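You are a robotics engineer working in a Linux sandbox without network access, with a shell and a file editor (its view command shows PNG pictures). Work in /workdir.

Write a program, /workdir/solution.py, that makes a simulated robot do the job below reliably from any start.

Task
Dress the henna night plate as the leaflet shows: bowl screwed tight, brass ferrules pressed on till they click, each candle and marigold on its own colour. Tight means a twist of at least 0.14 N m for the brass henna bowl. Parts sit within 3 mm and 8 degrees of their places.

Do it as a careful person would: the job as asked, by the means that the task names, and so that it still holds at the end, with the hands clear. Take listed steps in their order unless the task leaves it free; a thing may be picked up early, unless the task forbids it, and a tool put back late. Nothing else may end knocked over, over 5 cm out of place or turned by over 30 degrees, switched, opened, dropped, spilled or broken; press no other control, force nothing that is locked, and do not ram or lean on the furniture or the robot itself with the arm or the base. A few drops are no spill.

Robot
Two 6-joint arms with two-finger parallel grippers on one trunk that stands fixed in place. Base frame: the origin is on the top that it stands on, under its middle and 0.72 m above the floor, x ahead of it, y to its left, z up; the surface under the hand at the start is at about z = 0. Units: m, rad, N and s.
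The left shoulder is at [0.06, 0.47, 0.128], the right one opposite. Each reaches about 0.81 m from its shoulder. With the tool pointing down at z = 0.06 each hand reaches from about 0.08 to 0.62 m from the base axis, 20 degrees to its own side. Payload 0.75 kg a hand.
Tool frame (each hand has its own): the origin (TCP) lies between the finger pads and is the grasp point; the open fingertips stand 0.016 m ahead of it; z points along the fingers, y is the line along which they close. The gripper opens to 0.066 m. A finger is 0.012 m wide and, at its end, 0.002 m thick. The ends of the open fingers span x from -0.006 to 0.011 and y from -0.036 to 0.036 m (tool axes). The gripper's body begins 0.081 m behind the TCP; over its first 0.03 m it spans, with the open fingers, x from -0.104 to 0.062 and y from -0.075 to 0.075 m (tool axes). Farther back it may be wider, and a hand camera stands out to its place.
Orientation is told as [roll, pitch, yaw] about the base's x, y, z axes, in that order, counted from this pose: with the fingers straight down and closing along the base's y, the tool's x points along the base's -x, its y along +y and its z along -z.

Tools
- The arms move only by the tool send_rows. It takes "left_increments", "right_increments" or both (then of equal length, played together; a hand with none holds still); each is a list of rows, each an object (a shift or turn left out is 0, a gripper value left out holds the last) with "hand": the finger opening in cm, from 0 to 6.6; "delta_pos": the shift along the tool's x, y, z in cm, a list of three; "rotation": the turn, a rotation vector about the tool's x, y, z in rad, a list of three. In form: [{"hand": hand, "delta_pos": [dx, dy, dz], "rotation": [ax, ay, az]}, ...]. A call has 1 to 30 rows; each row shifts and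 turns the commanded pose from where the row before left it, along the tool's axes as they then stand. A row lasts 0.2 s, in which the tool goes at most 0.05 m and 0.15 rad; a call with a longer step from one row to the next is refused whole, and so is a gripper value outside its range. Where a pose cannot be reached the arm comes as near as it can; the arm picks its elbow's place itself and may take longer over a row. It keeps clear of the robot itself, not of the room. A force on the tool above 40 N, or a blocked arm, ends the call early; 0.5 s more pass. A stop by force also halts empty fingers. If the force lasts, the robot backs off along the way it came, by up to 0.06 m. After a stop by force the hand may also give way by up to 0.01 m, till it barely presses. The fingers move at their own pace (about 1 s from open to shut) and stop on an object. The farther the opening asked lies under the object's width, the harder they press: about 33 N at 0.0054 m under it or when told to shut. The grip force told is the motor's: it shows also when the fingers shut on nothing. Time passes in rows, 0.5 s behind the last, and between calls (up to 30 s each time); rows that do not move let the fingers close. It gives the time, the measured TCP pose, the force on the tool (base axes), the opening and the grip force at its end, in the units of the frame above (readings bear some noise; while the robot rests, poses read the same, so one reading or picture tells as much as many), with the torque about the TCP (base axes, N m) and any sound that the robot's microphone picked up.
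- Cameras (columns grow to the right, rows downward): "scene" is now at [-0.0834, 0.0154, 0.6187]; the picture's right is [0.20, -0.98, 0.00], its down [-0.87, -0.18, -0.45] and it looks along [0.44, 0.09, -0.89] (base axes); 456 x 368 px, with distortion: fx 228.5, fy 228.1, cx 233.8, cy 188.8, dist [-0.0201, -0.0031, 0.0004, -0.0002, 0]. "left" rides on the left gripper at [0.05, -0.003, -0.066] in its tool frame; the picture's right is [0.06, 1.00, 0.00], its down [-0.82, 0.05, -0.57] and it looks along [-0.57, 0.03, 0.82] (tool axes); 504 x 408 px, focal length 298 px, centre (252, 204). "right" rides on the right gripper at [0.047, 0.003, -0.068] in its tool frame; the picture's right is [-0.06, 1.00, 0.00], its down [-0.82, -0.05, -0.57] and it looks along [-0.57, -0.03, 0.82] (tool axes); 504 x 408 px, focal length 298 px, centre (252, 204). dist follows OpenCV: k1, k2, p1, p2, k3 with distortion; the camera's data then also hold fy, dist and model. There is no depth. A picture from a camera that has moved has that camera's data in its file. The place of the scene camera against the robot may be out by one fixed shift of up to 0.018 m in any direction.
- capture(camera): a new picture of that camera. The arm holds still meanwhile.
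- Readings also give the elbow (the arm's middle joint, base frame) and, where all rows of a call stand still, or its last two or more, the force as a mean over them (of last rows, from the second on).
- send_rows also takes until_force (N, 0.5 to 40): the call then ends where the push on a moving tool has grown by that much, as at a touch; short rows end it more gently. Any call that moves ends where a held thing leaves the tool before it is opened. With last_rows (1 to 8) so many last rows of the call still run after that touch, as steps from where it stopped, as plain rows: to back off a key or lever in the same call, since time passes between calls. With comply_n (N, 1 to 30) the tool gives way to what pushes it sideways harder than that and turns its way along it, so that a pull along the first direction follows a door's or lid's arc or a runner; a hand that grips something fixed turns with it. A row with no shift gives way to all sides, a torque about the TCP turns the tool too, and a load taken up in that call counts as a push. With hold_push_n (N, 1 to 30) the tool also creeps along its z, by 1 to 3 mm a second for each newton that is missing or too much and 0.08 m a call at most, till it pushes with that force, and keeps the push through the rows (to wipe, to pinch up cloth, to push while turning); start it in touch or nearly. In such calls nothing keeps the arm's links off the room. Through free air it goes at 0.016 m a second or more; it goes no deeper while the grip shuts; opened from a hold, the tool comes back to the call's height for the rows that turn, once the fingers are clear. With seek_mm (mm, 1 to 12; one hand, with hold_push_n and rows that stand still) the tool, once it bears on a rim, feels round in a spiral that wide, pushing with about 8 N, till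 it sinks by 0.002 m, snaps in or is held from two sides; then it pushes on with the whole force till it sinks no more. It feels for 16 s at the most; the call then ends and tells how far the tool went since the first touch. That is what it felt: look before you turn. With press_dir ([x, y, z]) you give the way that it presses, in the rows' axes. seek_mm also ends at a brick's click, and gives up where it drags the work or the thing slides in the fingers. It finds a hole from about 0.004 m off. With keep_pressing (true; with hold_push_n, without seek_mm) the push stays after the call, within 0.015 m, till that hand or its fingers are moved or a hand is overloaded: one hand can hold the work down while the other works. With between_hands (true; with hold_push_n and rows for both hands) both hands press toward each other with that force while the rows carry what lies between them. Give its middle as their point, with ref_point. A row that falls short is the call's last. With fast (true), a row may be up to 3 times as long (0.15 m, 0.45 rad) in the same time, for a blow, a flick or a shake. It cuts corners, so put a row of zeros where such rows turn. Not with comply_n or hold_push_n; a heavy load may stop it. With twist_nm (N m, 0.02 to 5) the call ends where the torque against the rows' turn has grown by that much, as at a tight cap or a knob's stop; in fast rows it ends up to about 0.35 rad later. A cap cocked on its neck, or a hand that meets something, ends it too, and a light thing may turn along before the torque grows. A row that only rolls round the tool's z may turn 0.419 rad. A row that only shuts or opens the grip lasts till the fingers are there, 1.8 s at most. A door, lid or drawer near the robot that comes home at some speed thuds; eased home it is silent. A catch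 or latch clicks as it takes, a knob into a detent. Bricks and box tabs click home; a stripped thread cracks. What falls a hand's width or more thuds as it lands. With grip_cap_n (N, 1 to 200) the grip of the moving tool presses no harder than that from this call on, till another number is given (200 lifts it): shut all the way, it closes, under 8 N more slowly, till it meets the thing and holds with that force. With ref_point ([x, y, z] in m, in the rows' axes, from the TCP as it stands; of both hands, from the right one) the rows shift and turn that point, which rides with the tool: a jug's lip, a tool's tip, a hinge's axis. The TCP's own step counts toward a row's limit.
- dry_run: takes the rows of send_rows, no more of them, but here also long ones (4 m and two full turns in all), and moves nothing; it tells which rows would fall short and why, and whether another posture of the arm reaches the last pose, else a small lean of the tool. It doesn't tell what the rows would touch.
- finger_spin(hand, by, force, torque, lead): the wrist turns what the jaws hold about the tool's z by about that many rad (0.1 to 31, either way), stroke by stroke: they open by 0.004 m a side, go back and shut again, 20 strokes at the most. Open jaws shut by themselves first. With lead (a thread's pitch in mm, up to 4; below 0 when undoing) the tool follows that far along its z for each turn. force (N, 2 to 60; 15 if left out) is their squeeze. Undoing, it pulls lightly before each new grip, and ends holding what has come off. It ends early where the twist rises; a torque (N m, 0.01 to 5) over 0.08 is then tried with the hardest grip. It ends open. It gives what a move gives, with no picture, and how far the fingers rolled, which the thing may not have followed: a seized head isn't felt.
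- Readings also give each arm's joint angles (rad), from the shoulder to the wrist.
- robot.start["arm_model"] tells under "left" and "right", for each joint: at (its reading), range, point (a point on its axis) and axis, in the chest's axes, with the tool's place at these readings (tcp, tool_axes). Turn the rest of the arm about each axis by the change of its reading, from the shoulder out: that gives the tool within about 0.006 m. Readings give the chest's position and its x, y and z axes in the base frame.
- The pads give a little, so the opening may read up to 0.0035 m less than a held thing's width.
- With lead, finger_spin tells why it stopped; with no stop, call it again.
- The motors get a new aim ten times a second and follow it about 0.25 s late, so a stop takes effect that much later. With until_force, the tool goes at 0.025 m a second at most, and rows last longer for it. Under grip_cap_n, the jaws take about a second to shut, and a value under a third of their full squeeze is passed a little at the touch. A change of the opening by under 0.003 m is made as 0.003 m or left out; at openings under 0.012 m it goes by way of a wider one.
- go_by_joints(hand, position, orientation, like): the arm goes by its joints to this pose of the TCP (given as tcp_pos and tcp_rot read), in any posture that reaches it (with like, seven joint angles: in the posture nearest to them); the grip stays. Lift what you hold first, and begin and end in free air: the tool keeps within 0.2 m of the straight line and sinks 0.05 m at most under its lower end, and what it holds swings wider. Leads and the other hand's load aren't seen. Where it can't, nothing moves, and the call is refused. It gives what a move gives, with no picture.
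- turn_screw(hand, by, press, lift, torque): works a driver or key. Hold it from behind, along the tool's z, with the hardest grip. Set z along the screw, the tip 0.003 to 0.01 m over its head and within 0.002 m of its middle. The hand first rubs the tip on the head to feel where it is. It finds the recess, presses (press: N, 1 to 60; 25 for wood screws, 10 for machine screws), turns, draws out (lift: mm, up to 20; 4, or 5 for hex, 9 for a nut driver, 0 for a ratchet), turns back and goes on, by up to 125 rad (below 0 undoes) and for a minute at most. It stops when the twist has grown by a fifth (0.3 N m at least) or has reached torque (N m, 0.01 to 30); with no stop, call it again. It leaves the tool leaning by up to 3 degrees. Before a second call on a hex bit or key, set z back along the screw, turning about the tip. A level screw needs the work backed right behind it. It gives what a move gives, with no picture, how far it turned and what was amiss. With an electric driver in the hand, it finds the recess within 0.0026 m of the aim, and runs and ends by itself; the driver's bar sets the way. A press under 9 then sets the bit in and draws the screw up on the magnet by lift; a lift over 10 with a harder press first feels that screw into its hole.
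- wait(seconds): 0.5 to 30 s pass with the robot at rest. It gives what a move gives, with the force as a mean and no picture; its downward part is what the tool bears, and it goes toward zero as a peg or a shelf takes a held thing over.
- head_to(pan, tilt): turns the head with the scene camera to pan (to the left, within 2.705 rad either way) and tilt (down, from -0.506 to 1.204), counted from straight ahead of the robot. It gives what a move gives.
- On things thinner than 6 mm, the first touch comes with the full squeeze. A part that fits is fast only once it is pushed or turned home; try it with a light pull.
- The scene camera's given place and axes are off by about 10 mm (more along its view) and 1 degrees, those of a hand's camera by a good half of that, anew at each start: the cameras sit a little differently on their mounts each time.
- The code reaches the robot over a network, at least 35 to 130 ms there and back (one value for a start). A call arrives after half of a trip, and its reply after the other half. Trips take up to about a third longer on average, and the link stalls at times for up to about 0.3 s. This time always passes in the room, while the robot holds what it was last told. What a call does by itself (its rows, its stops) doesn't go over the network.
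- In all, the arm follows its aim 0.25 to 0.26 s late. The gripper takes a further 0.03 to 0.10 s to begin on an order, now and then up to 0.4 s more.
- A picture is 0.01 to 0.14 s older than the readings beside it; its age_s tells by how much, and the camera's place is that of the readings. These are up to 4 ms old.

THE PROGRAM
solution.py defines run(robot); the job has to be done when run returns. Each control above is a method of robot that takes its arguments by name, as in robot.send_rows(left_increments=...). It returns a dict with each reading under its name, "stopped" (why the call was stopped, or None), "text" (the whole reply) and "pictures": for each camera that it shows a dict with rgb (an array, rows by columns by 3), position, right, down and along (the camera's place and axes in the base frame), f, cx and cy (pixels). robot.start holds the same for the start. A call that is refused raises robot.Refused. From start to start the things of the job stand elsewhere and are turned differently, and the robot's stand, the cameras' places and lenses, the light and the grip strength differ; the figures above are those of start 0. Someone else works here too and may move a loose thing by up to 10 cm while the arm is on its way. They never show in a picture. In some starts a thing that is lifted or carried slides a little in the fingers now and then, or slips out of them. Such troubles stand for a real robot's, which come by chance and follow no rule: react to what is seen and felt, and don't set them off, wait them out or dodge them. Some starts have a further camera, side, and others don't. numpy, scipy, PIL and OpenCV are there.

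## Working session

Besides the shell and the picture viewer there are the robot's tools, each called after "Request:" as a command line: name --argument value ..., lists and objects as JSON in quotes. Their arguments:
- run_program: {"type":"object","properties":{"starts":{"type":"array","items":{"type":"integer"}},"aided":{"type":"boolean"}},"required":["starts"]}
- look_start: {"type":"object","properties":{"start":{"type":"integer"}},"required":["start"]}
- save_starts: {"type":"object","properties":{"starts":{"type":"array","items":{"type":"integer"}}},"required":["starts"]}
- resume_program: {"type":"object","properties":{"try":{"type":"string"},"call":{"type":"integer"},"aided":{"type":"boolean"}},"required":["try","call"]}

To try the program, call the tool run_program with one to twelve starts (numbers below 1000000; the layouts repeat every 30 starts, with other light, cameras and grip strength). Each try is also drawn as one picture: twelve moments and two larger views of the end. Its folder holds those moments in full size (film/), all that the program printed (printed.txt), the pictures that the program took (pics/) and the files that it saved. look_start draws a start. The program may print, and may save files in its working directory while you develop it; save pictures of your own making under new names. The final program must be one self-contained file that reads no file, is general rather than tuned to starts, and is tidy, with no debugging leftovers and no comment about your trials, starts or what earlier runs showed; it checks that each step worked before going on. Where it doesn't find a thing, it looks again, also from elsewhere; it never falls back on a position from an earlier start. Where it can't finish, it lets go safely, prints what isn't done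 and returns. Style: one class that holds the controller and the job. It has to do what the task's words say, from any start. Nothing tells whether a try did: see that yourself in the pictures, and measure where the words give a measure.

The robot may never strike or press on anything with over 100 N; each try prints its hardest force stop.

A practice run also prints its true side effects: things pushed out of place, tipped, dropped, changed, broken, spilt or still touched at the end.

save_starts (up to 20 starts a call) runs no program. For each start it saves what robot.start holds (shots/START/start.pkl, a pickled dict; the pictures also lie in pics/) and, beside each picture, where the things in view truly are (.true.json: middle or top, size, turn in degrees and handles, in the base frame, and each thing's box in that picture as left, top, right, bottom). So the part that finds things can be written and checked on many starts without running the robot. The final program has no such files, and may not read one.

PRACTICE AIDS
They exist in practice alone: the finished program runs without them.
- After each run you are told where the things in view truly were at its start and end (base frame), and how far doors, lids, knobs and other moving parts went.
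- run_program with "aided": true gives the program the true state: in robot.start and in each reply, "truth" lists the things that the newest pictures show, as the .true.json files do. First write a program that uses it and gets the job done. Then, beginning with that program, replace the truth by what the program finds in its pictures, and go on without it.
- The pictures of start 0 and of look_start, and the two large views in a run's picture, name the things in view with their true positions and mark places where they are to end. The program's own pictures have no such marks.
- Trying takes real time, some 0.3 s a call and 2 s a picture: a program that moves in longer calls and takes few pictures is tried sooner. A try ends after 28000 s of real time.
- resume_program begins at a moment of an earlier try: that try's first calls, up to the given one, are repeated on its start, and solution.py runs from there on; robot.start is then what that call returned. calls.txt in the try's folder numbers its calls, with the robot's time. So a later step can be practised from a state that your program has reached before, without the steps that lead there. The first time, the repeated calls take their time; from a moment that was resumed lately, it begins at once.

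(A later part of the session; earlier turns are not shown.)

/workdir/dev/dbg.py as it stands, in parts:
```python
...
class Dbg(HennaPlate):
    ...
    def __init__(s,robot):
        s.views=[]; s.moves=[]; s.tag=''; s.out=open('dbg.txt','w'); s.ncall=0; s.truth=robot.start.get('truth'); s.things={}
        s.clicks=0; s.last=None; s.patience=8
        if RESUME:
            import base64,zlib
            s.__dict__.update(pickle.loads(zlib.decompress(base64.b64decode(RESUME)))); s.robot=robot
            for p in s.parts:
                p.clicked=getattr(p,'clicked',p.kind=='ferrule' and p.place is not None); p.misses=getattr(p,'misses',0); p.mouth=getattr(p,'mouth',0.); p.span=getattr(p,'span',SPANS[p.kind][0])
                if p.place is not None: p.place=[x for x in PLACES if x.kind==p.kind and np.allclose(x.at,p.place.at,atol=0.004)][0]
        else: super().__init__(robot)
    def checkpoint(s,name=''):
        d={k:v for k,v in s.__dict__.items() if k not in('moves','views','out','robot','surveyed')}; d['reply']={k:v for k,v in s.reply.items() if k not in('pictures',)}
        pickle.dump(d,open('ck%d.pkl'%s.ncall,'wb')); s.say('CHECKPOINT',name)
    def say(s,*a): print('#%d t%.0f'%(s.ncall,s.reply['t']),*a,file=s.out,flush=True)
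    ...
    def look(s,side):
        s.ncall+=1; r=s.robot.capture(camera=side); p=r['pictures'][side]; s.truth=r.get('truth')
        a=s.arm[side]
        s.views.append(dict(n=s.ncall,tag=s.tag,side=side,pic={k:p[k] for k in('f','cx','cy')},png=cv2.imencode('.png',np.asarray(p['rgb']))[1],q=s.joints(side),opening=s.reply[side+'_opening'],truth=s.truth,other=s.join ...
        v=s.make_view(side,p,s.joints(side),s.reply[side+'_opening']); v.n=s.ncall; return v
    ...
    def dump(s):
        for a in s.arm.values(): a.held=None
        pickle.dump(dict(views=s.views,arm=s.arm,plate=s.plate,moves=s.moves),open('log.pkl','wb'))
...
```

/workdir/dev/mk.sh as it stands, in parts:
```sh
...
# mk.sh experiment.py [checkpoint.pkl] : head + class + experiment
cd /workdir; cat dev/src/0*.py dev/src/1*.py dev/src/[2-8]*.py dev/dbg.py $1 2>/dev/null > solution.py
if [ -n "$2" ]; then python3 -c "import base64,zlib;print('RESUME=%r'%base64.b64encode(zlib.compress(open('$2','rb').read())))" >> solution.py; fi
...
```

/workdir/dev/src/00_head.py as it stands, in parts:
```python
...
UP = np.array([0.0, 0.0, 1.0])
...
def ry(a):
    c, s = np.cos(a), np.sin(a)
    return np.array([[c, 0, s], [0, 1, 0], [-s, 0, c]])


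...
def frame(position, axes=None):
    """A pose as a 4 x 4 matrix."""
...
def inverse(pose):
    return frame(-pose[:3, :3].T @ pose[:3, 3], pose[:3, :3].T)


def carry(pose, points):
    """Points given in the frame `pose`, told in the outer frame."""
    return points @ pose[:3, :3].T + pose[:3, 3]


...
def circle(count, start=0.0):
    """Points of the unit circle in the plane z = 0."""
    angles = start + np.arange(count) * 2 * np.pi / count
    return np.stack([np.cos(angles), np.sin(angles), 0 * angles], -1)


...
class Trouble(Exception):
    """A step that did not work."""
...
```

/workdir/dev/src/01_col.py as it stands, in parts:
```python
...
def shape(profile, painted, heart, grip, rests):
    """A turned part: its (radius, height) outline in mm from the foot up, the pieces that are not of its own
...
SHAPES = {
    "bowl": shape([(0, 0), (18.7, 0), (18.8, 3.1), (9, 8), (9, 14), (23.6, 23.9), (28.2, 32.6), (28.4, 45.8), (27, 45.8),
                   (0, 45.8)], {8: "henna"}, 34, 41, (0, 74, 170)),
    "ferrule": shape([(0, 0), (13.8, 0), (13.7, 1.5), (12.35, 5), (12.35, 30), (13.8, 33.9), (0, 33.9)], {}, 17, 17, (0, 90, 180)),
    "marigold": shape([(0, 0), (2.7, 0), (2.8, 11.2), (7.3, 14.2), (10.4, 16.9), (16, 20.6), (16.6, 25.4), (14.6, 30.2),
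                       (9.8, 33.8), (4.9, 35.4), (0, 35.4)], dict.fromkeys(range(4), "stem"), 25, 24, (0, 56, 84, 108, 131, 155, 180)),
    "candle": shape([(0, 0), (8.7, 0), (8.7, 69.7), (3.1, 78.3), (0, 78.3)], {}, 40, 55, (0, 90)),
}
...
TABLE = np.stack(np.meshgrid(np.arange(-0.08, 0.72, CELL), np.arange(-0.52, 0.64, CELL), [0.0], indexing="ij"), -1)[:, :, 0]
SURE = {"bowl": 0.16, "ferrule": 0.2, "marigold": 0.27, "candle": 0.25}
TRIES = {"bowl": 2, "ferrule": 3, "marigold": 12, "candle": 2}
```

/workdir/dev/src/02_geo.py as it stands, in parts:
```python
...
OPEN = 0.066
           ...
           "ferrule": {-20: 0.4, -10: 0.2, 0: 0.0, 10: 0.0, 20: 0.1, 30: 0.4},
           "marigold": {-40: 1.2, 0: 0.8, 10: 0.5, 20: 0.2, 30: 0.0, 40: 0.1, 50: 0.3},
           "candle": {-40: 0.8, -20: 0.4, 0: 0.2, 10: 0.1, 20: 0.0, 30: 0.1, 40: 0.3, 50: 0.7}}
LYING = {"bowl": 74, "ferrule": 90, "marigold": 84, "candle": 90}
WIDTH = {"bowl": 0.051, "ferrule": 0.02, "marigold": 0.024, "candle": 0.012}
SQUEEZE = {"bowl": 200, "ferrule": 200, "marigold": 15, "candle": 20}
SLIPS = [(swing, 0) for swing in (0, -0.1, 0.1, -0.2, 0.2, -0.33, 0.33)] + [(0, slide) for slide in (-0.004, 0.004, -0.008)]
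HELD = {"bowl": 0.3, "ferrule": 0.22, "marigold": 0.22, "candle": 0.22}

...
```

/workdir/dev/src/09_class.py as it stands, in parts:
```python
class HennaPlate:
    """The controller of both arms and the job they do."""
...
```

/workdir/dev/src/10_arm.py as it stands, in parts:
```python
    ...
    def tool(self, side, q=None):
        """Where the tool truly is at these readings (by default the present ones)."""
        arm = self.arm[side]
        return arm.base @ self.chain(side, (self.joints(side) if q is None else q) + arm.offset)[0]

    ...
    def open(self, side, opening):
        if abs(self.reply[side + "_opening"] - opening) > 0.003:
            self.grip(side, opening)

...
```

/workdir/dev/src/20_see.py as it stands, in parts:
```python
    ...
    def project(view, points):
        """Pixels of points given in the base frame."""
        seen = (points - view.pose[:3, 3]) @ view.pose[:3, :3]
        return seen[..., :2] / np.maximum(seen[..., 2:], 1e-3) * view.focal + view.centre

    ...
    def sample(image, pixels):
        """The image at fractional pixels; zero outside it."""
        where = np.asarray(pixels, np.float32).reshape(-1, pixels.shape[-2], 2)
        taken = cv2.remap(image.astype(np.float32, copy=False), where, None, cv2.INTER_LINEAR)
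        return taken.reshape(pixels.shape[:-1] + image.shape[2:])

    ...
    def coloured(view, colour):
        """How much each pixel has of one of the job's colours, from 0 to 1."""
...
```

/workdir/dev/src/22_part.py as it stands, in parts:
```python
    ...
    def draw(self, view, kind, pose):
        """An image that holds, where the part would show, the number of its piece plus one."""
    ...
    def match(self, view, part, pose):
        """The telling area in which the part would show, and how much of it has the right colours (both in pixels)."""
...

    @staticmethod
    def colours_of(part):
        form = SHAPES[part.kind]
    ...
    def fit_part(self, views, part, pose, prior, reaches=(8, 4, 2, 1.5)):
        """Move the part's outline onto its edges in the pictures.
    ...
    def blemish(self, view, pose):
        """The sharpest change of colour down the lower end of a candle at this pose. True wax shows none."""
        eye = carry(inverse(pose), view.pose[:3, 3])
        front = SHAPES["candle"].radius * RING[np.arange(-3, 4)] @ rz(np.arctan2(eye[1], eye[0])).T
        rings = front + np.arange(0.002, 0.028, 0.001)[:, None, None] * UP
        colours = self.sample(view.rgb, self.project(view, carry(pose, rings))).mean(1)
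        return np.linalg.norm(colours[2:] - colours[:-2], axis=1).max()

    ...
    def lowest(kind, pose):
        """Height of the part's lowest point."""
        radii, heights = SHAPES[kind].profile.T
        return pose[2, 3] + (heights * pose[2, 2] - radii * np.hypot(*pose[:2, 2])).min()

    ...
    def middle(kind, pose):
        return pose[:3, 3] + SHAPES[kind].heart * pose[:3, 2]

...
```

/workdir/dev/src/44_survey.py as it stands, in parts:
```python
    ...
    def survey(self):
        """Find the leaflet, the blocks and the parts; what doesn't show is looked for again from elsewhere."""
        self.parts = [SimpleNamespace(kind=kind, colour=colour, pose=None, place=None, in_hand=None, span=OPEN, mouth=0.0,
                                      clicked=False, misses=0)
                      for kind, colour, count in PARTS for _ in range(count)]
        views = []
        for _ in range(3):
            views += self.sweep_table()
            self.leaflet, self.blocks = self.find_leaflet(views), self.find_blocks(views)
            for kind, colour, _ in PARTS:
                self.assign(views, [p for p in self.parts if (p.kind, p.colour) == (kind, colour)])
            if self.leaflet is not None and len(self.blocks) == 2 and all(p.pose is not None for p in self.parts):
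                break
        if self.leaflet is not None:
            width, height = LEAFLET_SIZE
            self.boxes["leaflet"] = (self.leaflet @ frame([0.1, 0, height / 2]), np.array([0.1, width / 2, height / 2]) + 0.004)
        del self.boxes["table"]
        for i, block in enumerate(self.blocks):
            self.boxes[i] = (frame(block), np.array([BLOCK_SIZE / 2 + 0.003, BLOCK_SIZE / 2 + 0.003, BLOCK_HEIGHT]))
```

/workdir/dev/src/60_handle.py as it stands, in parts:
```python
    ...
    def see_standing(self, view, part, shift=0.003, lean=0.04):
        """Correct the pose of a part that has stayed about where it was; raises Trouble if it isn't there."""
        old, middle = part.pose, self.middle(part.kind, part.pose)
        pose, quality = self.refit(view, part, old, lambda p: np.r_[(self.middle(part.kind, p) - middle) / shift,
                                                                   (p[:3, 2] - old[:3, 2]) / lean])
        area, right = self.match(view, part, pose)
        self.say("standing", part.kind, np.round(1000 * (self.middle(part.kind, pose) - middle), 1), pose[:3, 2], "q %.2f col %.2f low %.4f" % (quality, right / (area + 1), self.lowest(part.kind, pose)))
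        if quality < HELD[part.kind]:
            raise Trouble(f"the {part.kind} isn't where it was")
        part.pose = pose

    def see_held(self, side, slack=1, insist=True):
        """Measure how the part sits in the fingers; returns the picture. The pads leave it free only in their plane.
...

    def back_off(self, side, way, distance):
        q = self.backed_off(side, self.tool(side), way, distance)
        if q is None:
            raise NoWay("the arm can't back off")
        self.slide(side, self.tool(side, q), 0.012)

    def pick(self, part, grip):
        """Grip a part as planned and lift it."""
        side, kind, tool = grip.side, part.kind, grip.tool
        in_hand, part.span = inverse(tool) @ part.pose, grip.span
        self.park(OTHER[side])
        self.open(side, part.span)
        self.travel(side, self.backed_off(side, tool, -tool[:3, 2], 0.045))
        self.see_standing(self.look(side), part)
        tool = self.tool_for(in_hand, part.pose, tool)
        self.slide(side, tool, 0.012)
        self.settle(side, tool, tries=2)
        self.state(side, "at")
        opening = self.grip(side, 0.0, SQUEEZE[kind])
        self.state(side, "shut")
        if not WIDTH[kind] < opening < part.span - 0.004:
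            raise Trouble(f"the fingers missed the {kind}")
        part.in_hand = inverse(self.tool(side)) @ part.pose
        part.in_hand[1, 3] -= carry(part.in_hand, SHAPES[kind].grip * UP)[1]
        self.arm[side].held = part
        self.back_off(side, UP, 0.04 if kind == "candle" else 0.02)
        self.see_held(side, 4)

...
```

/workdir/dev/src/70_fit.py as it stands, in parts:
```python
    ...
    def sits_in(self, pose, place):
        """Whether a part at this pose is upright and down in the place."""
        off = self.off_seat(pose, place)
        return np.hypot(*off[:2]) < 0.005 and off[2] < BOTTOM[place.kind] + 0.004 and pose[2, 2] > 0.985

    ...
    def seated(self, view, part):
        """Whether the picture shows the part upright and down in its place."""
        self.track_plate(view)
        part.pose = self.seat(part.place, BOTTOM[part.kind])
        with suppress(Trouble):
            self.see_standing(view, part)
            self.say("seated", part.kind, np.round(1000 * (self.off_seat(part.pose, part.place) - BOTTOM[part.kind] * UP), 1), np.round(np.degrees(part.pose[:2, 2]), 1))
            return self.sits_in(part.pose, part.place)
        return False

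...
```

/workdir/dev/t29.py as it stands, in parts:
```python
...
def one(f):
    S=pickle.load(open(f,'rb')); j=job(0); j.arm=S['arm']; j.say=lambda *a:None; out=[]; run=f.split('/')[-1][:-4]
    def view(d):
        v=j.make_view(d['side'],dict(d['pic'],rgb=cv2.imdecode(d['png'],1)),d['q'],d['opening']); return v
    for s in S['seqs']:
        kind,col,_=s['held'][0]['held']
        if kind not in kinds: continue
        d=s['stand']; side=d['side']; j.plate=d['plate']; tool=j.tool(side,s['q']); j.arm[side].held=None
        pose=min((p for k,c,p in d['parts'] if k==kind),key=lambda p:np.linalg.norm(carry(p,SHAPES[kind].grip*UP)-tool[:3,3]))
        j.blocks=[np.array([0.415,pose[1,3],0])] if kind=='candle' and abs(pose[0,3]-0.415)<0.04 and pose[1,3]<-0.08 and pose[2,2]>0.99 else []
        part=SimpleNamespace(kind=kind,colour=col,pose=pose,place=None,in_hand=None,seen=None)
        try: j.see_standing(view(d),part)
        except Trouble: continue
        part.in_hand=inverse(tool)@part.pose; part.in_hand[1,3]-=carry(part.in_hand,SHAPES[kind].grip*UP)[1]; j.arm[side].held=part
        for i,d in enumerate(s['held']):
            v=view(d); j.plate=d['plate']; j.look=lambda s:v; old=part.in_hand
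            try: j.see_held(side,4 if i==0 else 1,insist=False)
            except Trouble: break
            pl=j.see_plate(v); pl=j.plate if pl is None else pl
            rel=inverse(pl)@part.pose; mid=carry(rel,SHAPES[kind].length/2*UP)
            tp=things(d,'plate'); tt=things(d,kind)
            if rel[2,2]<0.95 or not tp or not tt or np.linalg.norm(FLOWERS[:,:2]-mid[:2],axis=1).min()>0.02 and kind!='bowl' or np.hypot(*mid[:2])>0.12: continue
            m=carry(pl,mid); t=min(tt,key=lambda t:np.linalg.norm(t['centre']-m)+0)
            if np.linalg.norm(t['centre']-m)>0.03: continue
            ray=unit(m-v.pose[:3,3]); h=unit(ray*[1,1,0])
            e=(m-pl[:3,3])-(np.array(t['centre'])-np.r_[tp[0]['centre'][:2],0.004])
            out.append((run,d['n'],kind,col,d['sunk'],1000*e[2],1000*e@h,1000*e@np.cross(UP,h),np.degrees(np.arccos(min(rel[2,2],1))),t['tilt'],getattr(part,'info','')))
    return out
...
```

View /workdir/dev/a.png

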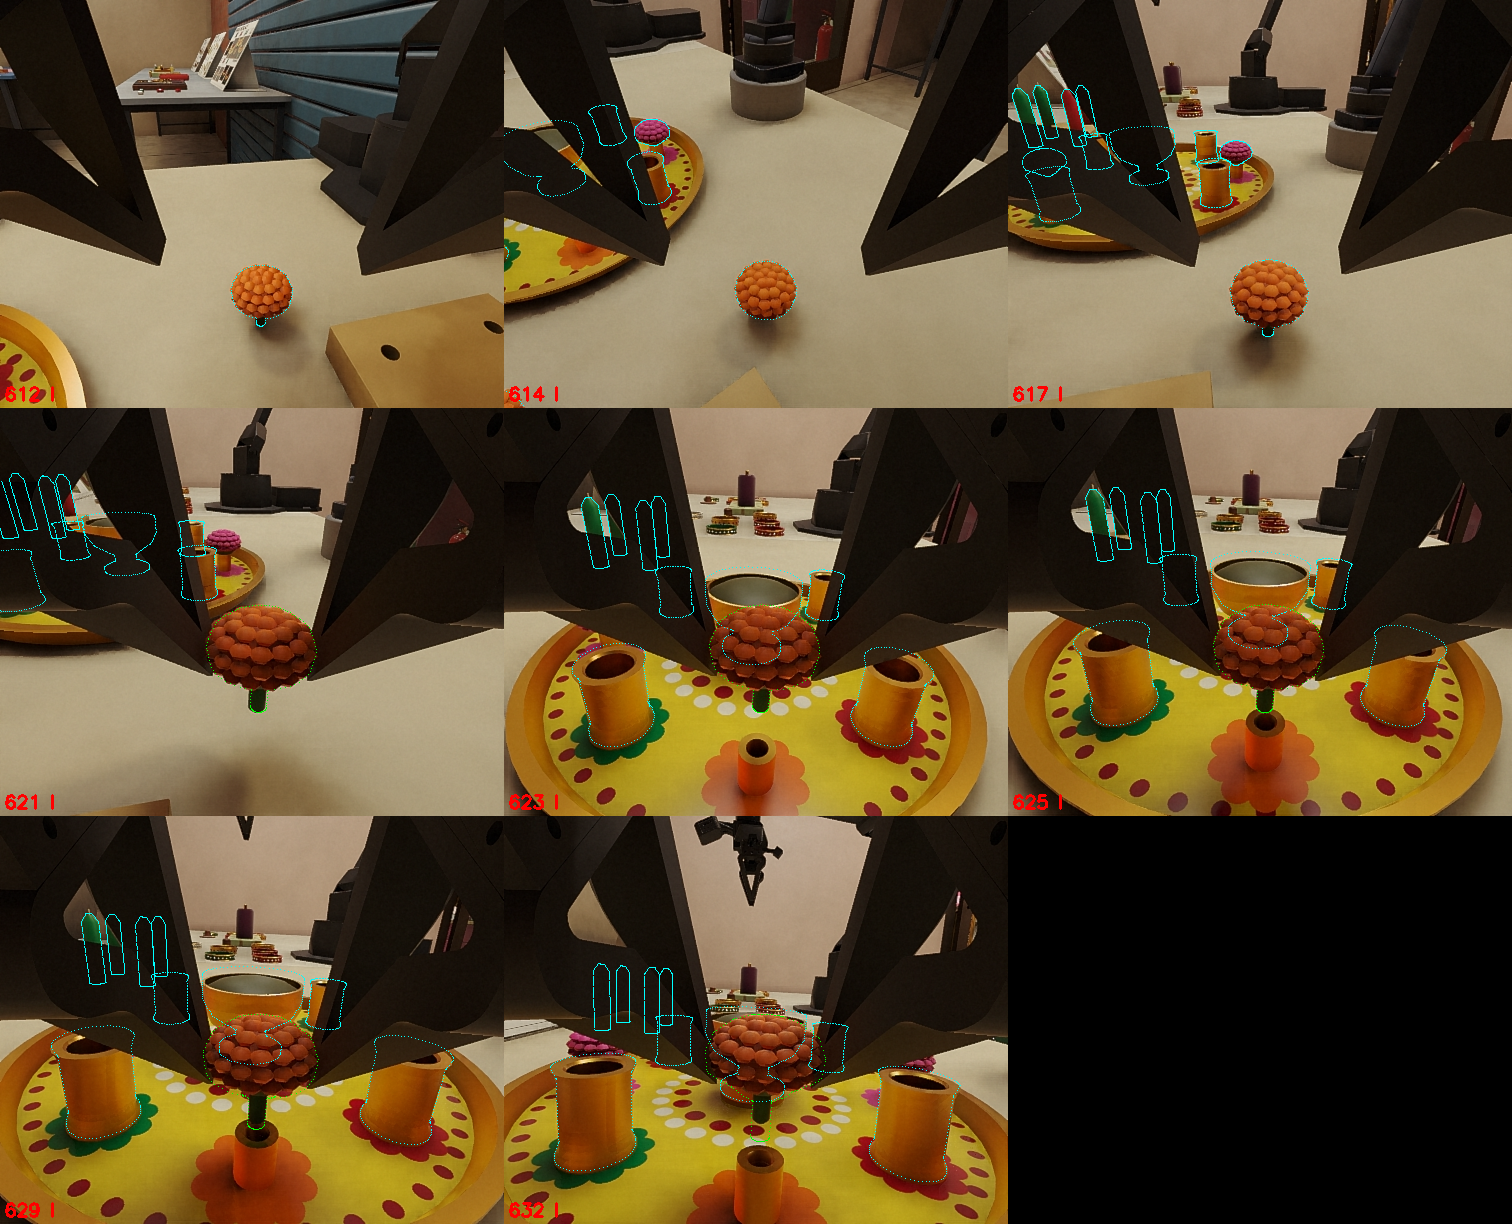

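```bash
cd /workdir && cat > dev/pt/tex.py <<'E'
import os
MODE=os.environ.get('MODE','A')
def detail(view):
    g=np.log(view.rgb.sum(2)+15); return cv2.GaussianBlur(g,(0,0),1.2)-cv2.GaussianBlur(g,(0,0),5)
def skin(self,view,part):
    prof=SHAPES[part.kind].profile; t=np.arange(4,len(prof)-1,0.125)
    r,h=(np.interp(t,np.arange(len(prof)),c) for c in prof.T); ring=circle(72)
    pts=(r[:,None,None]*ring+h[:,None,None]*UP).reshape(-1,3); n=(pts-0.025*UP)*[1,1,2.5]
    ray=carry(inverse(part.pose),view.pose[:3,3])-pts
    ok=(n*ray).sum(1)>0.45*np.linalg.norm(n,axis=1)*np.linalg.norm(ray,axis=1)
    pts=pts[ok&(np.random.default_rng(0).random(len(pts))<np.repeat(r,72)/0.016)]; px=self.project(view,carry(part.pose,pts)); keep=self.sample(view.free,px[None])[0]>0.9
    v=self.sample(detail(view),px[None])[0][keep]; v=v-v.mean()
    return pts[keep],v/np.linalg.norm(v)
def likeness(self,view,seen,poses,img):
    v=self.sample(img,self.project(view,np.einsum('nij,kj->nki',poses[:,:3,:3],seen[0])+poses[:,None,:3,3])); v=v-v.mean(1,keepdims=True)
    return v@seen[1]/(np.linalg.norm(v,axis=1)+1e-9)
def see_held(self, side, slack=1, insist=True):
    part, view = self.arm[side].held, self.look(side)
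    old, point = part.in_hand, SHAPES[part.kind].grip * UP
    pinched = carry(old, point)
    def prior(pose):
        new = inverse(view.tool) @ pose
        return np.r_[(carry(new, point) - pinched) / [0.003, 0.0003 * slack, 0.003], (new[:3, 2] - old[:3, 2]) / [0.12, 0.01 * slack, 0.12]]
    def worth(found):
        return found[1] - 0.004 * np.sum(prior(found[0]) ** 2)
    if part.seen is not None:
        img=detail(view); l0=likeness(self,view,part.seen,(view.tool@old)[None],img)[0]; part.info='l0 %.2f'%l0
        if MODE=='A' and l0>0.75:
            part.pose=view.tool@old; return view
        if MODE=='C':
            best=np.zeros(3)
            def pose(x): return view.tool@frame(pinched+[x[0],0,x[1]],ry(x[2]))@frame(-pinched)@old
            for step,ns in ((np.array([0.0008,0.0008,0.045]),(5,6,9)),(np.array([0.0003,0.0003,0.015]),(3,3,3)),(np.array([0.0001,0.0001,0.005]),(3,3,3))):
                X=best+step*np.array(list(product(*[range(-n,n+1) for n in ns])))
                L=likeness(self,view,part.seen,np.array([pose(x) for x in X]),img)
                k=(L-0.004*((X/[0.002,0.002,0.15])**2).sum(1)).argmax(); best=X[k]
            part.info+=' l %.2f %s'%(L[k],np.round(best*[1000,1000,57.3],1))
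            if L[k]>0.6:
                part.pose=pose(best); part.in_hand=inverse(view.tool)@part.pose; return view
    fits = [self.fit_part([view], part, view.tool @ old, prior, (3, 2, 1.5))]
    for swing, slide in SLIPS:
        start = frame(pinched + slide * old[:3, 2], ry(swing)) @ frame(-pinched) @ old
        fits.append(self.fit_part([view], part, view.tool @ start, prior, (9, 4, 2, 1.5)))
    pose, quality = max(fits, key=worth)
    if view.opening < WIDTH[part.kind] or (insist and quality < HELD[part.kind]):
        raise Trouble(f"the {part.kind} isn't properly in the hand")
    part.in_hand = old if quality < HELD[part.kind] else inverse(view.tool) @ pose
    part.pose = view.tool @ part.in_hand
    part.seen=skin(self,view,part)
    return view
HennaPlate.see_held=see_held
E
MODE=A python3 dev/t29.py marigold dev/pt/tex.py -v | cut -c1-150;  MODE=C python3 dev/t29.py marigold dev/pt/tex.py -v | cut -c1-150
```

```text
('marigold', 'orange', False) 99 median z,ray,side,tilt [ 0.3  0.1  0.1 -0.4] sd [1.07 0.97 0.67 2.26] |z|>2: 0.04 >3: 0.03  |ray|>2: 0.06  |tilt|>3: 
('marigold', 'orange', True) 54 median z,ray,side,tilt [0.3 0.3 0.2 0.1] sd [0.97 1.35 0.64 2.67] |z|>2: 0.06 >3: 0.04  |ray|>2: 0.15  |tilt|>3: 0.06
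('marigold', 'pink', False) 97 median z,ray,side,tilt [ 0.2  0.1 -0.1 -0.3] sd [0.44 0.6  0.61 0.81] |z|>2: 0.00 >3: 0.00  |ray|>2: 0.00  |tilt|>3: 0.
('marigold', 'pink', True) 51 median z,ray,side,tilt [ 0.3  0.1 -0.1  0.1] sd [0.47 1.03 0.7  1.49] |z|>2: 0.00 >3: 0.00  |ray|>2: 0.08  |tilt|>3: 0.0
029_start0 799 marigold orange True -4.4 3.6 0.5 2.2 12 l0 0.15
029_start0 803 marigold orange False -5.0 2.8 0.6 0.4 14 l0 0.83
029_start5 631 marigold orange False -6.7 2.8 1.4 6.2 21 l0 -0.14
029_start5 704 marigold orange True 0.0 3.1 0.6 3.4 4 l0 0.18
029_start9 529 marigold pink True 1.0 -2.8 -0.4 1.4 0 l0 0.11
030_start11 605 marigold pink True 0.1 -1.1 0.2 12.6 6 l0 -0.15
030_start15 486 marigold pink True 1.0 -3.1 -1.3 7.0 4 l0 -0.13
030_start15 538 marigold orange False 1.5 -0.3 -1.5 0.3 4 l0 0.99
030_start15 548 marigold orange False -0.3 1.6 -1.5 0.2 4 l0 0.93
030_start15 555 marigold orange True 2.7 0.3 -1.4 1.4 9 l0 0.16
030_start15 558 marigold orange False 2.6 0.9 -0.2 2.3 9 l0 0.78
030_start15 571 marigold orange True 3.6 1.0 -0.2 0.9 14 l0 0.38
030_start15 574 marigold orange False 3.4 1.3 -0.3 6.1 9 l0 0.82
030_start16 570 marigold pink True 1.7 -2.8 1.3 5.8 1 l0 0.52
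032_start20 629 marigold orange True 1.5 -2.7 -0.2 3.9 1 l0 0.11
032_start20 632 marigold orange False 0.7 -3.3 0.0 7.3 12 l0 0.93
032_start21 530 marigold orange False 1.8 -3.0 -0.2 0.3 3 l0 0.94
032_start21 540 marigold orange True 1.2 -2.6 0.1 3.7 2 l0 0.81
032_start21 586 marigold orange True 0.1 3.2 0.4 2.4 2 l0 0.12
032_start21 590 marigold orange False 0.5 3.0 0.6 0.6 1 l0 0.91
032_start21 603 marigold orange True 0.5 2.6 0.5 2.1 2 l0 0.79
('marigold', 'orange', False) 99 median z,ray,side,tilt [0.4 0.  0.  0.2] sd [1.13 1.14 0.68 2.35] |z|>2: 0.03 >3: 0.02  |ray|>2: 0.07  |tilt|>3: 0.06
('marigold', 'orange', True) 54 median z,ray,side,tilt [0.1 0.2 0.1 0.5] sd [0.98 1.25 0.63 2.17] |z|>2: 0.02 >3: 0.02  |ray|>2: 0.13  |tilt|>3: 0.07
('marigold', 'pink', False) 97 median z,ray,side,tilt [ 0.3  0.1 -0.1  0.5] sd [0.77 1.02 0.6  1.09] |z|>2: 0.03 >3: 0.00  |ray|>2: 0.06  |tilt|>3: 0.
('marigold', 'pink', True) 51 median z,ray,side,tilt [-0.   0.5 -0.1  0.6] sd [0.79 1.35 0.68 1.42] |z|>2: 0.02 >3: 0.00  |ray|>2: 0.14  |tilt|>3: 0.0
029_start0 799 marigold orange True -4.8 4.1 0.6 2.0 12 l0 0.19 l 0.36 [-4.1  4.8 15.8]
029_start0 803 marigold orange False -5.3 3.8 0.7 0.9 14 l0 0.84 l 0.84 [-0.3  0.1 -0.9]
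029_start0 815 marigold orange True -0.1 3.7 0.6 5.8 4 l0 0.22 l 0.35 [-0.  -0.9  0.6]
029_start2 507 marigold pink False 2.6 -0.8 -0.8 3.7 1 l0 0.73 l 0.78 [ 0.3 -2.2 -3.2]
029_start2 509 marigold pink False 2.4 -0.6 -0.3 3.5 0 l0 0.78 l 0.78 [0. 0. 0.]
029_start5 631 marigold orange False -6.8 3.1 1.4 6.4 21 l0 -0.14 l 0.29 [-2.1 -5.2 10.6]
029_start5 704 marigold orange True 0.1 3.1 0.6 3.4 4 l0 0.18 l 0.48 [ 0.2 -5.  10.9]
029_start6 470 marigold pink True -0.6 2.5 0.1 1.3 0 l0 0.74 l 0.76 [-0.5  0.4 -0.3]
029_start6 560 marigold orange False 0.5 -2.7 1.0 4.5 1 l0 0.64 l 0.64 [ 0.3 -0.1  0.9]
029_start6 572 marigold orange True -0.3 2.3 0.3 8.4 0 l0 0.56 l 0.58 [-0.6  0.8  0.3]
029_start9 496 marigold pink True -2.4 3.9 -1.4 1.4 1 l0 0.59 l 0.66 [-1.7  1.8 -0.9]
030_start10 600 marigold pink False 0.5 -1.5 -0.2 5.1 1 l0 0.58 l 0.65 [ 0.4 -0.8  1.1]
030_start10 603 marigold pink False 0.7 -2.5 -1.4 4.6 0 l0 0.64 l 0.64 [0. 0. 0.]
030_start10 611 marigold pink True -0.0 -2.0 -1.5 6.7 1 l0 0.63 l 0.65 [-0.3  1.   2. ]
030_start11 605 marigold pink True -1.7 1.6 -0.0 11.1 6 l0 -0.06 l 0.84 [0.2 0.1 7.2]
030_start11 681 marigold pink False 1.6 -3.3 0.2 1.5 1 l0 0.64 l 0.69 [ 1.7 -2.5  1.7]
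030_start11 684 marigold pink False 1.2 -3.3 0.2 2.7 1 l0 0.70 l 0.70 [ 0.2 -0.2  0.6]
030_start11 693 marigold pink True 1.1 -2.8 0.3 5.2 3 l0 0.46 l 0.73 [-0.4  0.2  1.7]
030_start11 709 marigold pink True 1.0 -2.9 0.7 4.8 2 l0 0.58 l 0.73 [ 0.2 -0.1  2.6]
030_start13 573 marigold pink True -0.5 3.6 -0.2 0.7 0 l0 0.60 l 0.65 [-1.8  1.6 -2.9]
030_start15 538 marigold orange False 1.6 -0.7 -1.4 0.1 4 l0 0.59 l 0.59 [0.4 0.1 1.7]
032_start19 526 marigold pink True -0.7 0.6 0.2 3.5 0 l0 0.36 l 0.67 [-0.4  1.1  3.4]
```

```bash
cd /workdir && cat > dev/pt/tex2.py <<'E'
import os
SD=float(os.environ.get('SD',0.0012)); TH=float(os.environ.get('TH',0.75)); PEN=float(os.environ.get('PEN',0.004))
def texture(self,view,part):
    g=np.log(view.rgb.sum(2)+15); d=cv2.GaussianBlur(g,(0,0),1.2)-cv2.GaussianBlur(g,(0,0),5)
    return d[cv2.erode(self.draw(view,part.kind,view.tool@part.in_hand),np.ones((13,13)))>0]
def see_held(self, side, slack=1, insist=True):
    part, view = self.arm[side].held, self.look(side)
    old, point = part.in_hand, SHAPES[part.kind].grip * UP
    pinched = carry(old, point)
    def prior(pose,centre=pinched,sd=0.003):
        new = inverse(view.tool) @ pose
        return np.r_[(carry(new, point) - centre) / [sd, 0.0003 * slack, sd], (new[:3, 2] - old[:3, 2]) / [0.12, 0.01 * slack, 0.12]]
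    def worth(found):
        return found[1] - PEN * np.sum(prior(found[0]) ** 2)
    if part.seen is not None:
        m=cv2.erode(self.draw(view,part.kind,view.tool@part.in_hand),np.ones((13,13)))>0
        D=lambda v:(lambda g:(cv2.GaussianBlur(g,(0,0),1.2)-cv2.GaussianBlur(g,(0,0),5))[m])(np.log(v.rgb.sum(2)+15))
        l0=np.corrcoef(D(view),D(part.seen))[0,1]; part.info='l0 %.2f'%l0
        if l0>TH:
            part.pose=view.tool@old; return view
    sd=SD if slack==1 else 0.003
    fits = [self.fit_part([view], part, view.tool @ old, lambda p:prior(p,pinched,sd), (3, 2, 1.5))]
    for swing, slide in SLIPS+([(0,-0.002),(0,0.002),(0.45,0),(-0.45,0)] if SD<0.003 else []):
        c=pinched + slide * old[:3, 2]
        start = frame(c, ry(swing)) @ frame(-pinched) @ old
        fits.append(self.fit_part([view], part, view.tool @ start, lambda p:prior(p,c,sd), (9, 4, 2, 1.5)))
    pose, quality = max(fits, key=worth); part.info=getattr(part,'info','')+' q %.2f'%quality
    if view.opening < WIDTH[part.kind] or (insist and quality < HELD[part.kind]):
        raise Trouble(f"the {part.kind} isn't properly in the hand")
    part.in_hand = old if quality < HELD[part.kind] else inverse(view.tool) @ pose
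    part.pose = view.tool @ part.in_hand
    part.seen=view
    return view
HennaPlate.see_held=see_held
E
for s in 0.003 0.001 0.0005; do echo SD $s; SD=$s TH=0.7 python3 dev/t29.py marigold dev/pt/tex2.py -v | cut -c1-150; done
```

```text
SD 0.003
('marigold', 'orange', False) 99 median z,ray,side,tilt [ 0.3  0.2  0.1 -0.5] sd [1.26 1.08 0.68 2.31] |z|>2: 0.03 >3: 0.02  |ray|>2: 0.08  |tilt|>3: 
('marigold', 'orange', True) 54 median z,ray,side,tilt [0.2 0.5 0.1 0. ] sd [1.63 1.53 0.66 2.28] |z|>2: 0.06 >3: 0.04  |ray|>2: 0.19  |tilt|>3: 0.07
('marigold', 'pink', False) 97 median z,ray,side,tilt [ 0.2  0.1 -0.1 -0.3] sd [0.4  0.58 0.61 1.  ] |z|>2: 0.00 >3: 0.00  |ray|>2: 0.00  |tilt|>3: 0.
('marigold', 'pink', True) 51 median z,ray,side,tilt [ 0.3  0.2 -0.1  0.1] sd [0.39 1.04 0.7  1.75] |z|>2: 0.00 >3: 0.00  |ray|>2: 0.08  |tilt|>3: 0.1
029_start0 799 marigold orange True -7.9 4.2 1.0 1.3 12 l0 0.25 q 0.20
029_start0 803 marigold orange False -8.5 3.4 1.1 0.9 14 l0 0.80
029_start0 815 marigold orange True -7.5 5.7 1.2 9.7 4 l0 0.22 q 0.11
029_start5 631 marigold orange False -6.7 2.8 1.4 6.2 21 l0 -0.15 q 0.19
029_start5 704 marigold orange True 0.1 2.9 0.6 3.3 4 l0 0.19 q 0.32
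029_start9 529 marigold pink True 1.0 -2.8 -0.4 1.4 0 l0 0.01 q 0.44
030_start11 605 marigold pink True 0.1 -1.1 0.2 12.6 6 l0 -0.29 q 0.49
030_start15 486 marigold pink True 1.0 -3.1 -1.3 7.0 4 l0 -0.18 q 0.59
030_start15 538 marigold orange False 1.6 -0.5 -1.5 0.4 4 l0 0.99
030_start15 548 marigold orange False -0.4 1.7 -1.4 0.3 4 l0 0.95
030_start15 555 marigold orange True -2.3 3.0 -1.3 1.1 9 l0 0.04 q 0.49
030_start15 558 marigold orange False -2.3 3.7 -0.1 0.5 9 l0 0.75
030_start15 571 marigold orange True -1.4 1.8 -0.1 10.5 14 l0 0.26 q 0.34
030_start15 574 marigold orange False -1.5 2.6 -0.1 5.2 9 l0 0.95
030_start16 570 marigold pink True 1.7 -2.8 1.3 5.8 1 l0 0.53 q 0.65
032_start17 554 marigold pink False -0.2 0.3 -0.5 6.1 2 l0 0.99
032_start17 562 marigold pink True -0.3 0.8 -0.8 5.2 1 l0 0.99
032_start17 565 marigold pink False -0.2 -0.3 -0.5 6.0 2 l0 0.99
032_start17 577 marigold pink True -0.8 0.7 -0.2 5.6 1 l0 0.99
032_start20 629 marigold orange True 1.5 -2.7 -0.2 3.9 1 l0 0.05 q 0.49
032_start20 632 marigold orange False 0.7 -3.3 0.0 7.3 12 l0 0.93
032_start21 530 marigold orange False 1.8 -3.0 -0.2 0.3 3 l0 0.93
032_start21 540 marigold orange True 1.2 -2.6 0.1 3.7 2 l0 0.81
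032_start21 586 marigold orange True 0.1 2.9 0.4 2.8 2 l0 0.12 q 0.27
032_start21 590 marigold orange False 0.5 2.8 0.6 1.0 1 l0 0.90
SD 0.001
('marigold', 'orange', False) 99 median z,ray,side,tilt [ 0.3  0.2  0.1 -0.6] sd [0.95 0.96 0.67 2.14] |z|>2: 0.03 >3: 0.02  |ray|>2: 0.05  |tilt|>3: 
('marigold', 'orange', True) 54 median z,ray,side,tilt [0.3 0.4 0.2 0. ] sd [1.14 1.28 0.64 2.83] |z|>2: 0.04 >3: 0.04  |ray|>2: 0.13  |tilt|>3: 0.09
('marigold', 'pink', False) 97 median z,ray,side,tilt [ 0.2  0.2 -0.1 -0.2] sd [0.6  0.71 0.62 0.81] |z|>2: 0.01 >3: 0.00  |ray|>2: 0.02  |tilt|>3: 0.
('marigold', 'pink', True) 51 median z,ray,side,tilt [ 0.2  0.3 -0.1 -0. ] sd [0.54 0.84 0.69 1.18] |z|>2: 0.02 >3: 0.00  |ray|>2: 0.04  |tilt|>3: 0.0
029_start0 799 marigold orange True -5.0 4.3 0.6 2.4 12 l0 0.25 q 0.23
029_start0 803 marigold orange False -5.6 3.6 0.7 0.5 14 l0 0.88
029_start0 815 marigold orange True -4.6 5.4 0.7 10.7 4 l0 0.27 q 0.22
029_start5 631 marigold orange False -4.5 3.6 1.1 7.6 21 l0 -0.15 q 0.23
029_start9 515 marigold pink False 0.1 -1.5 -0.4 3.6 0 l0 0.93
030_start11 605 marigold pink True -0.4 0.1 0.2 10.3 6 l0 -0.30 q 0.40
030_start15 548 marigold orange False 0.5 1.0 -1.5 0.3 4 l0 0.94
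030_start15 555 marigold orange True -1.2 2.2 -1.3 0.6 9 l0 0.06 q 0.37
030_start15 558 marigold orange False -1.3 2.9 -0.1 1.5 9 l0 0.76
030_start15 571 marigold orange True 1.9 2.3 -0.2 0.6 14 l0 0.28 q 0.33
030_start15 574 marigold orange False 1.9 2.8 -0.3 5.4 9 l0 0.92
030_start16 559 marigold pink False -2.6 2.3 1.0 0.7 0 l0 0.80
030_start16 570 marigold pink True -1.0 2.7 1.0 0.7 1 l0 0.54 q 0.54
032_start21 530 marigold orange False 1.7 -2.8 -0.1 0.6 3 l0 0.93
SD 0.0005
('marigold', 'orange', False) 99 median z,ray,side,tilt [ 0.3  0.2  0.1 -0.5] sd [1.29 0.99 0.68 1.99] |z|>2: 0.04 >3: 0.02  |ray|>2: 0.05  |tilt|>3: 
('marigold', 'orange', True) 54 median z,ray,side,tilt [0.3 0.3 0.1 0.1] sd [1.68 1.33 0.67 3.19] |z|>2: 0.06 >3: 0.04  |ray|>2: 0.09  |tilt|>3: 0.13
('marigold', 'pink', False) 97 median z,ray,side,tilt [ 0.2  0.2 -0.1  0.1] sd [0.51 0.7  0.62 1.23] |z|>2: 0.01 >3: 0.00  |ray|>2: 0.02  |tilt|>3: 0.
('marigold', 'pink', True) 51 median z,ray,side,tilt [ 0.3  0.3 -0.1 -0. ] sd [0.35 0.72 0.7  1.76] |z|>2: 0.00 >3: 0.00  |ray|>2: 0.02  |tilt|>3: 0.1
029_start0 799 marigold orange True -7.9 4.2 1.0 1.3 12 l0 0.25 q 0.22
029_start0 803 marigold orange False -8.5 3.4 1.1 0.9 14 l0 0.80
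029_start0 815 marigold orange True -7.5 5.7 1.2 9.7 4 l0 0.22 q 0.10
029_start5 631 marigold orange False -7.1 4.7 1.1 9.2 21 l0 -0.15 q 0.22
029_start9 515 marigold pink False 0.1 -1.5 -0.4 3.6 0 l0 0.93
029_start9 529 marigold pink True 1.2 -3.1 -0.6 2.7 0 l0 0.04 q 0.44
030_start11 605 marigold pink True -0.3 0.1 0.1 9.8 6 l0 -0.33 q 0.41
030_start15 548 marigold orange False 0.4 1.1 -1.5 0.5 4 l0 0.94
030_start15 555 marigold orange True 1.5 1.0 -1.4 1.7 9 l0 0.07 q 0.37
030_start15 558 marigold orange False 1.4 1.7 -0.1 2.6 9 l0 0.76
030_start15 571 marigold orange True 2.9 1.7 -0.2 0.4 14 l0 0.30 q 0.36
030_start15 574 marigold orange False 2.8 2.1 -0.3 5.3 9 l0 0.90
030_start15 578 marigold orange True 1.2 -3.1 0.1 8.3 3 l0 0.27 q 0.45
030_start15 582 marigold orange False 0.7 -2.6 -0.2 5.0 6 l0 0.94
030_start15 594 marigold orange True 1.4 -2.6 -1.3 10.7 1 l0 0.91
030_start16 559 marigold pink False -2.6 2.3 1.0 0.7 0 l0 0.80
032_start17 543 marigold pink False 0.2 0.3 -0.2 5.5 1 l0 0.18 q 0.58
032_start17 551 marigold pink True 0.2 0.4 -0.5 5.5 1 l0 0.99
032_start17 554 marigold pink False 0.0 0.5 -0.5 7.2 2 l0 0.99
032_start17 562 marigold pink True -0.1 0.9 -0.8 6.3 1 l0 0.99
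032_start17 565 marigold pink False 0.0 -0.2 -0.5 7.1 2 l0 0.99
032_start17 577 marigold pink True -0.6 0.8 -0.2 6.7 1 l0 0.99
032_start21 499 marigold pink True 0.0 -0.7 -0.4 5.7 0 l0 0.65 q 0.49
032_start21 530 marigold orange False 1.6 -2.5 -0.2 0.2 3 l0 0.93
```

```bash
cd /workdir && python3 - <<'E'
import re
p='dev/src/01_col.py'; s=open(p).read()
s=s.replace('"candle": shape([(0, 0), (8.7, 0), (8.7, 69.7), (3.1, 78.3), (0, 78.3)], {}, 40, 55, (0, 90)),','"candle": shape([(0, 0), (8.9, 0), (8.9, 69.6), (3.1, 78.3), (0, 78.3)], {}, 40, 55, (0, 90, 180)),')
s=s.replace('''SURE = {"bowl": 0.16, "ferrule": 0.2, "marigold": 0.27, "candle": 0.25}
TRIES =''','''# How well a part has to fit the pictures to count as found, and from how many headings a lying one is fitted.
SURE = {"bowl": 0.16, "ferrule": 0.2, "marigold": 0.27, "candle": 0.25}
TRIES =''')
s=s.replace('"marigold": {-40: 1.2,','"marigold": {-40: 2.5,').replace('"candle": {-40: 0.8, -20: 0.4, 0: 0.2,','"candle": {-40: 2.5, 0: 0.4,')
open(p,'w').write(s)
p='dev/src/60_handle.py'; s=open(p).read()
a=s.index('    def see_held('); b=s.index('    def back_off(')
s=s[:a]+'''    def unmoved(self, view, part):
        """Whether the petals of a held marigold show just as they did when it was last measured."""
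        if part.kind != "marigold" or part.measured_in is None:
            return False
        inner = cv2.erode(self.draw(view, part.kind, view.tool @ part.in_hand), np.ones((13, 13))) > 0
        greys = (np.log(v.rgb.sum(2) + 15) for v in (view, part.measured_in))
        return np.corrcoef([(cv2.GaussianBlur(g, (0, 0), 1.2) - cv2.GaussianBlur(g, (0, 0), 5))[inner] for g in greys])[0, 1] > 0.7

    def fit_held(self, view, part):
        """The held part's pose in this picture and how well it fits. The pads leave it free only in their plane."""
        old, point = part.in_hand, SHAPES[part.kind].grip * UP
        pinched, fresh = carry(old, point), part.measured_in is None
        slack, play = (4, 0.003) if fresh else (1, PLAY[part.kind])

        def prior(pose, at=pinched, play=0.003):
            new = inverse(view.tool) @ pose
            return np.r_[(carry(new, point) - at) / [play, 0.0003 * slack, play],
                         (new[:3, 2] - old[:3, 2]) / [0.12, 0.01 * slack, 0.12]]

        def slipped(swing, slide, reaches=(9, 4, 2, 1.5)):
            at = pinched + slide * old[:3, 2]
            start = view.tool @ frame(at, ry(swing)) @ frame(-pinched) @ old
            return self.fit_part([view], part, start, lambda pose: prior(pose, at, play), reaches)

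        def worth(found):
            flaw = np.clip(self.blemish(view, found[0]) / 100 - 0.12, 0, 0.2) if part.kind == "candle" else 0
            return found[1] - flaw - 0.004 * np.sum(prior(found[0]) ** 2)

        return max([slipped(0, 0, (3, 2, 1.5))] + [slipped(*slip) for slip in SLIPS], key=worth)

    def see_held(self, side, insist=True):
        """Measure how the part sits in the fingers; returns the picture.

        Where the picture doesn't show it well, the part is taken to sit as before, unless the caller insists.
        """
        part, view = self.arm[side].held, self.look(side)
        if view.opening < WIDTH[part.kind]:
            raise Trouble(f"the {part.kind} has left the hand")
        if not self.unmoved(view, part):
            pose, quality = self.fit_held(view, part)
            self.say("held", part.kind, np.round(1000 * carry(inverse(view.tool) @ pose, SHAPES[part.kind].grip * UP), 1), np.round((inverse(view.tool) @ pose)[:3, 2], 3), "q %.2f" % quality, "op", view.opening)
            if quality > HELD[part.kind]:
                part.in_hand, part.measured_in = inverse(view.tool) @ pose, view
            elif insist:
                raise Trouble(f"the {part.kind} isn't properly in the hand")
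        part.pose = view.tool @ part.in_hand
        return view

'''+s[b:]
s=s.replace('''        self.arm[side].held = part
        self.back_off(side, UP, 0.04 if kind == "candle" else 0.02)
        self.see_held(side, 4)''','''        self.arm[side].held, part.measured_in = part, None
        self.back_off(side, UP, 0.04 if kind == "candle" else 0.02)
        self.see_held(side)''')
s=s.replace('''        """Correct the pose of a part that has stayed about where it was; raises Trouble if it isn't there."""''','''        """Correct the pose of a part that has stayed about where it was, and tell how well it fits there."""''')
s=s.replace('''        area, right = self.match(view, part, pose)
        self.say("standing", part.kind, np.round(1000 * (self.middle(part.kind, pose) - middle), 1), pose[:3, 2], "q %.2f col %.2f low %.4f" % (quality, right / (area + 1), self.lowest(part.kind, pose)))''','''        self.say("standing", part.kind, np.round(1000 * (self.middle(part.kind, pose) - middle), 1), pose[:3, 2], "q %.2f col %.2f low %.4f" % (quality, self.showing(view, part, pose), self.lowest(part.kind, pose)))''')
s=s.replace('''isn't where it was")
        part.pose = pose
''','''isn't where it was")
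        part.pose = pose
        return quality
''')
open(p,'w').write(s)
p='dev/src/01_col.py'; s=open(p).read()
s=s.replace('''SLIPS = [(swing, 0) for swing in (0, -0.1, 0.1, -0.2, 0.2, -0.33, 0.33)] + [(0, slide) for slide in (-0.004, 0.004, -0.008)]
HELD = {"bowl": 0.3, "ferrule": 0.22, "marigold": 0.22, "candle": 0.22}''','''# A held part is looked for after each of these slips (swing, slide) and within some play; it has to fit that well.
SLIPS = ([(swing, 0) for swing in (0, -0.1, 0.1, -0.2, 0.2, -0.33, 0.33, -0.45, 0.45)]
         + [(0, slide / 1000) for slide in (-2, 2, -4, 4, -8)])
PLAY = {"bowl": 0.003, "ferrule": 0.003, "marigold": 0.001, "candle": 0.003}
HELD = {"bowl": 0.3, "ferrule": 0.22, "marigold": 0.28, "candle": 0.22}''')
open(p,'w').write(s)
p='dev/src/22_part.py'; s=open(p).read()
s=s.replace('''    @staticmethod
    def colours_of(part):''','''    def showing(self, view, part, pose):
        """The share of the part's place in the picture that has its colour, whatever else may have it too."""
        own = np.array([None] + self.colours_of(part)) == part.colour
        area = own[self.draw(view, part.kind, pose)] & view.free
        return self.coloured(view, part.colour)[area].sum() / (area.sum() + 1)

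    @staticmethod
    def colours_of(part):''')
open(p,'w').write(s)
p='dev/src/70_fit.py'; s=open(p).read()
s=s.replace('''            self.see_standing(view, part)
            self.say("seated"''','''            quality = self.see_standing(view, part)
            self.say("seated"''')
s=s.replace('''            return self.sits_in(part.pose, part.place)
''','''            there = part.kind == "ferrule" or quality * self.showing(view, part, part.pose) > 0.3
            return there and self.sits_in(part.pose, part.place)
''')
open(p,'w').write(s)
p='dev/src/44_survey.py'; s=open(p).read()
s=s.replace('''in_hand=None, span=OPEN, mouth=0.0,
                                      clicked=False, misses=0)''','''in_hand=None, measured_in=None,
                                      span=OPEN, mouth=0.0, clicked=False, misses=0)''')
open(p,'w').write(s)
p='dev/t29.py'; s=open(p).read()
s=s.replace('seen=None','measured_in=None').replace('j.see_held(side,4 if i==0 else 1,insist=False)','j.see_held(side,insist=False)')
open(p,'w').write(s)
p='dev/dbg.py'; s=open(p).read()
s=s.replace("p.misses=getattr(p,'misses',0);","p.misses=getattr(p,'misses',0); p.measured_in=getattr(p,'measured_in',None);")
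s=s.replace("        pickle.dump(d,open('ck%d.pkl'%s.ncall,'wb'))","        for p in s.parts:\n            if p is not s.arm['left'].held and p is not s.arm['right'].held: p.measured_in=None\n        pickle.dump(d,open('ck%d.pkl'%s.ncall,'wb'))")
open(p,'w').write(s)
E
cat runs/029*/dbg.txt runs/030*/dbg.txt runs/032*/dbg.txt | grep "held marigold" | sed 's/.* q \([0-9.]*\).*/\1/' | sort -n | head -20 | tr '\n' ' '
echo 'PLAY={k:0.001 for k in PLAY}' > dev/pt/p1.py
python3 dev/t29.py candle,marigold | cut -c1-190; python3 dev/t29.py candle dev/pt/p1.py | cut -c1-190
```

```text
0.16 0.18 0.22 0.23 0.23 0.24 0.25 0.27 0.28 0.33 0.34 0.34 0.35 0.35 0.36 0.36 0.37 0.38 0.38 0.39 multiprocessing.pool.RemoteTraceback: 
"""
Traceback (most recent call last):
  File "/workdir/dev/t29.py", line 26, in one
    try: j.see_held(side,insist=False)
         ~~~~~~~~~~^^^^^^^^^^^^^^^^^^^
  File "<string>", line 1448, in see_held
  File "<string>", line 1421, in fit_held
NameError: name 'PLAY' is not defined
"""

The above exception was the direct cause of the following exception:

Traceback (most recent call last):
  File "/workdir/dev/t29.py", line 38, in <module>
    with mp.Pool(2) as p: R=sum(p.map(one,sorted(glob.glob('/workdir/dev/seq/*.pkl')),1),[])
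                                ~~~~~^^^^^^^^^^^^^^^^^^^^^^^^^^^^^^^^^^^^^^^^^^^^^^^^^^^
NameError: name 'PLAY' is not defined
Traceback (most recent call last):
  File "/workdir/dev/t29.py", line 7, in <module>
    if a.endswith('.py'): exec(open(a).read())
                          ~~~~^^^^^^^^^^^^^^^^
  File "<string>", line 1, in <module>
NameError: name 'PLAY' is not defined
```

```bash
cd /workdir && grep -n "SLIPS\|^HELD\|^FITTING\|^SURE\|\"candle\": shape\|-40:" dev/src/0*.py
```

```text
dev/src/01_col.py:26:    "candle": shape([(0, 0), (8.9, 0), (8.9, 69.6), (3.1, 78.3), (0, 78.3)], {}, 40, 55, (0, 90, 180)),
dev/src/01_col.py:44:SURE = {"bowl": 0.16, "ferrule": 0.2, "marigold": 0.27, "candle": 0.25}
dev/src/02_geo.py:26:FITTING = {"bowl": {0: 0.0},
dev/src/02_geo.py:28:           "marigold": {-40: 1.2, 0: 0.8, 10: 0.5, 20: 0.2, 30: 0.0, 40: 0.1, 50: 0.3},
dev/src/02_geo.py:29:           "candle": {-40: 0.8, -20: 0.4, 0: 0.2, 10: 0.1, 20: 0.0, 30: 0.1, 40: 0.3, 50: 0.7}}
dev/src/02_geo.py:33:SLIPS = [(swing, 0) for swing in (0, -0.1, 0.1, -0.2, 0.2, -0.33, 0.33)] + [(0, slide) for slide in (-0.004, 0.004, -0.008)]
dev/src/02_geo.py:34:HELD = {"bowl": 0.3, "ferrule": 0.22, "marigold": 0.22, "candle": 0.22}
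```

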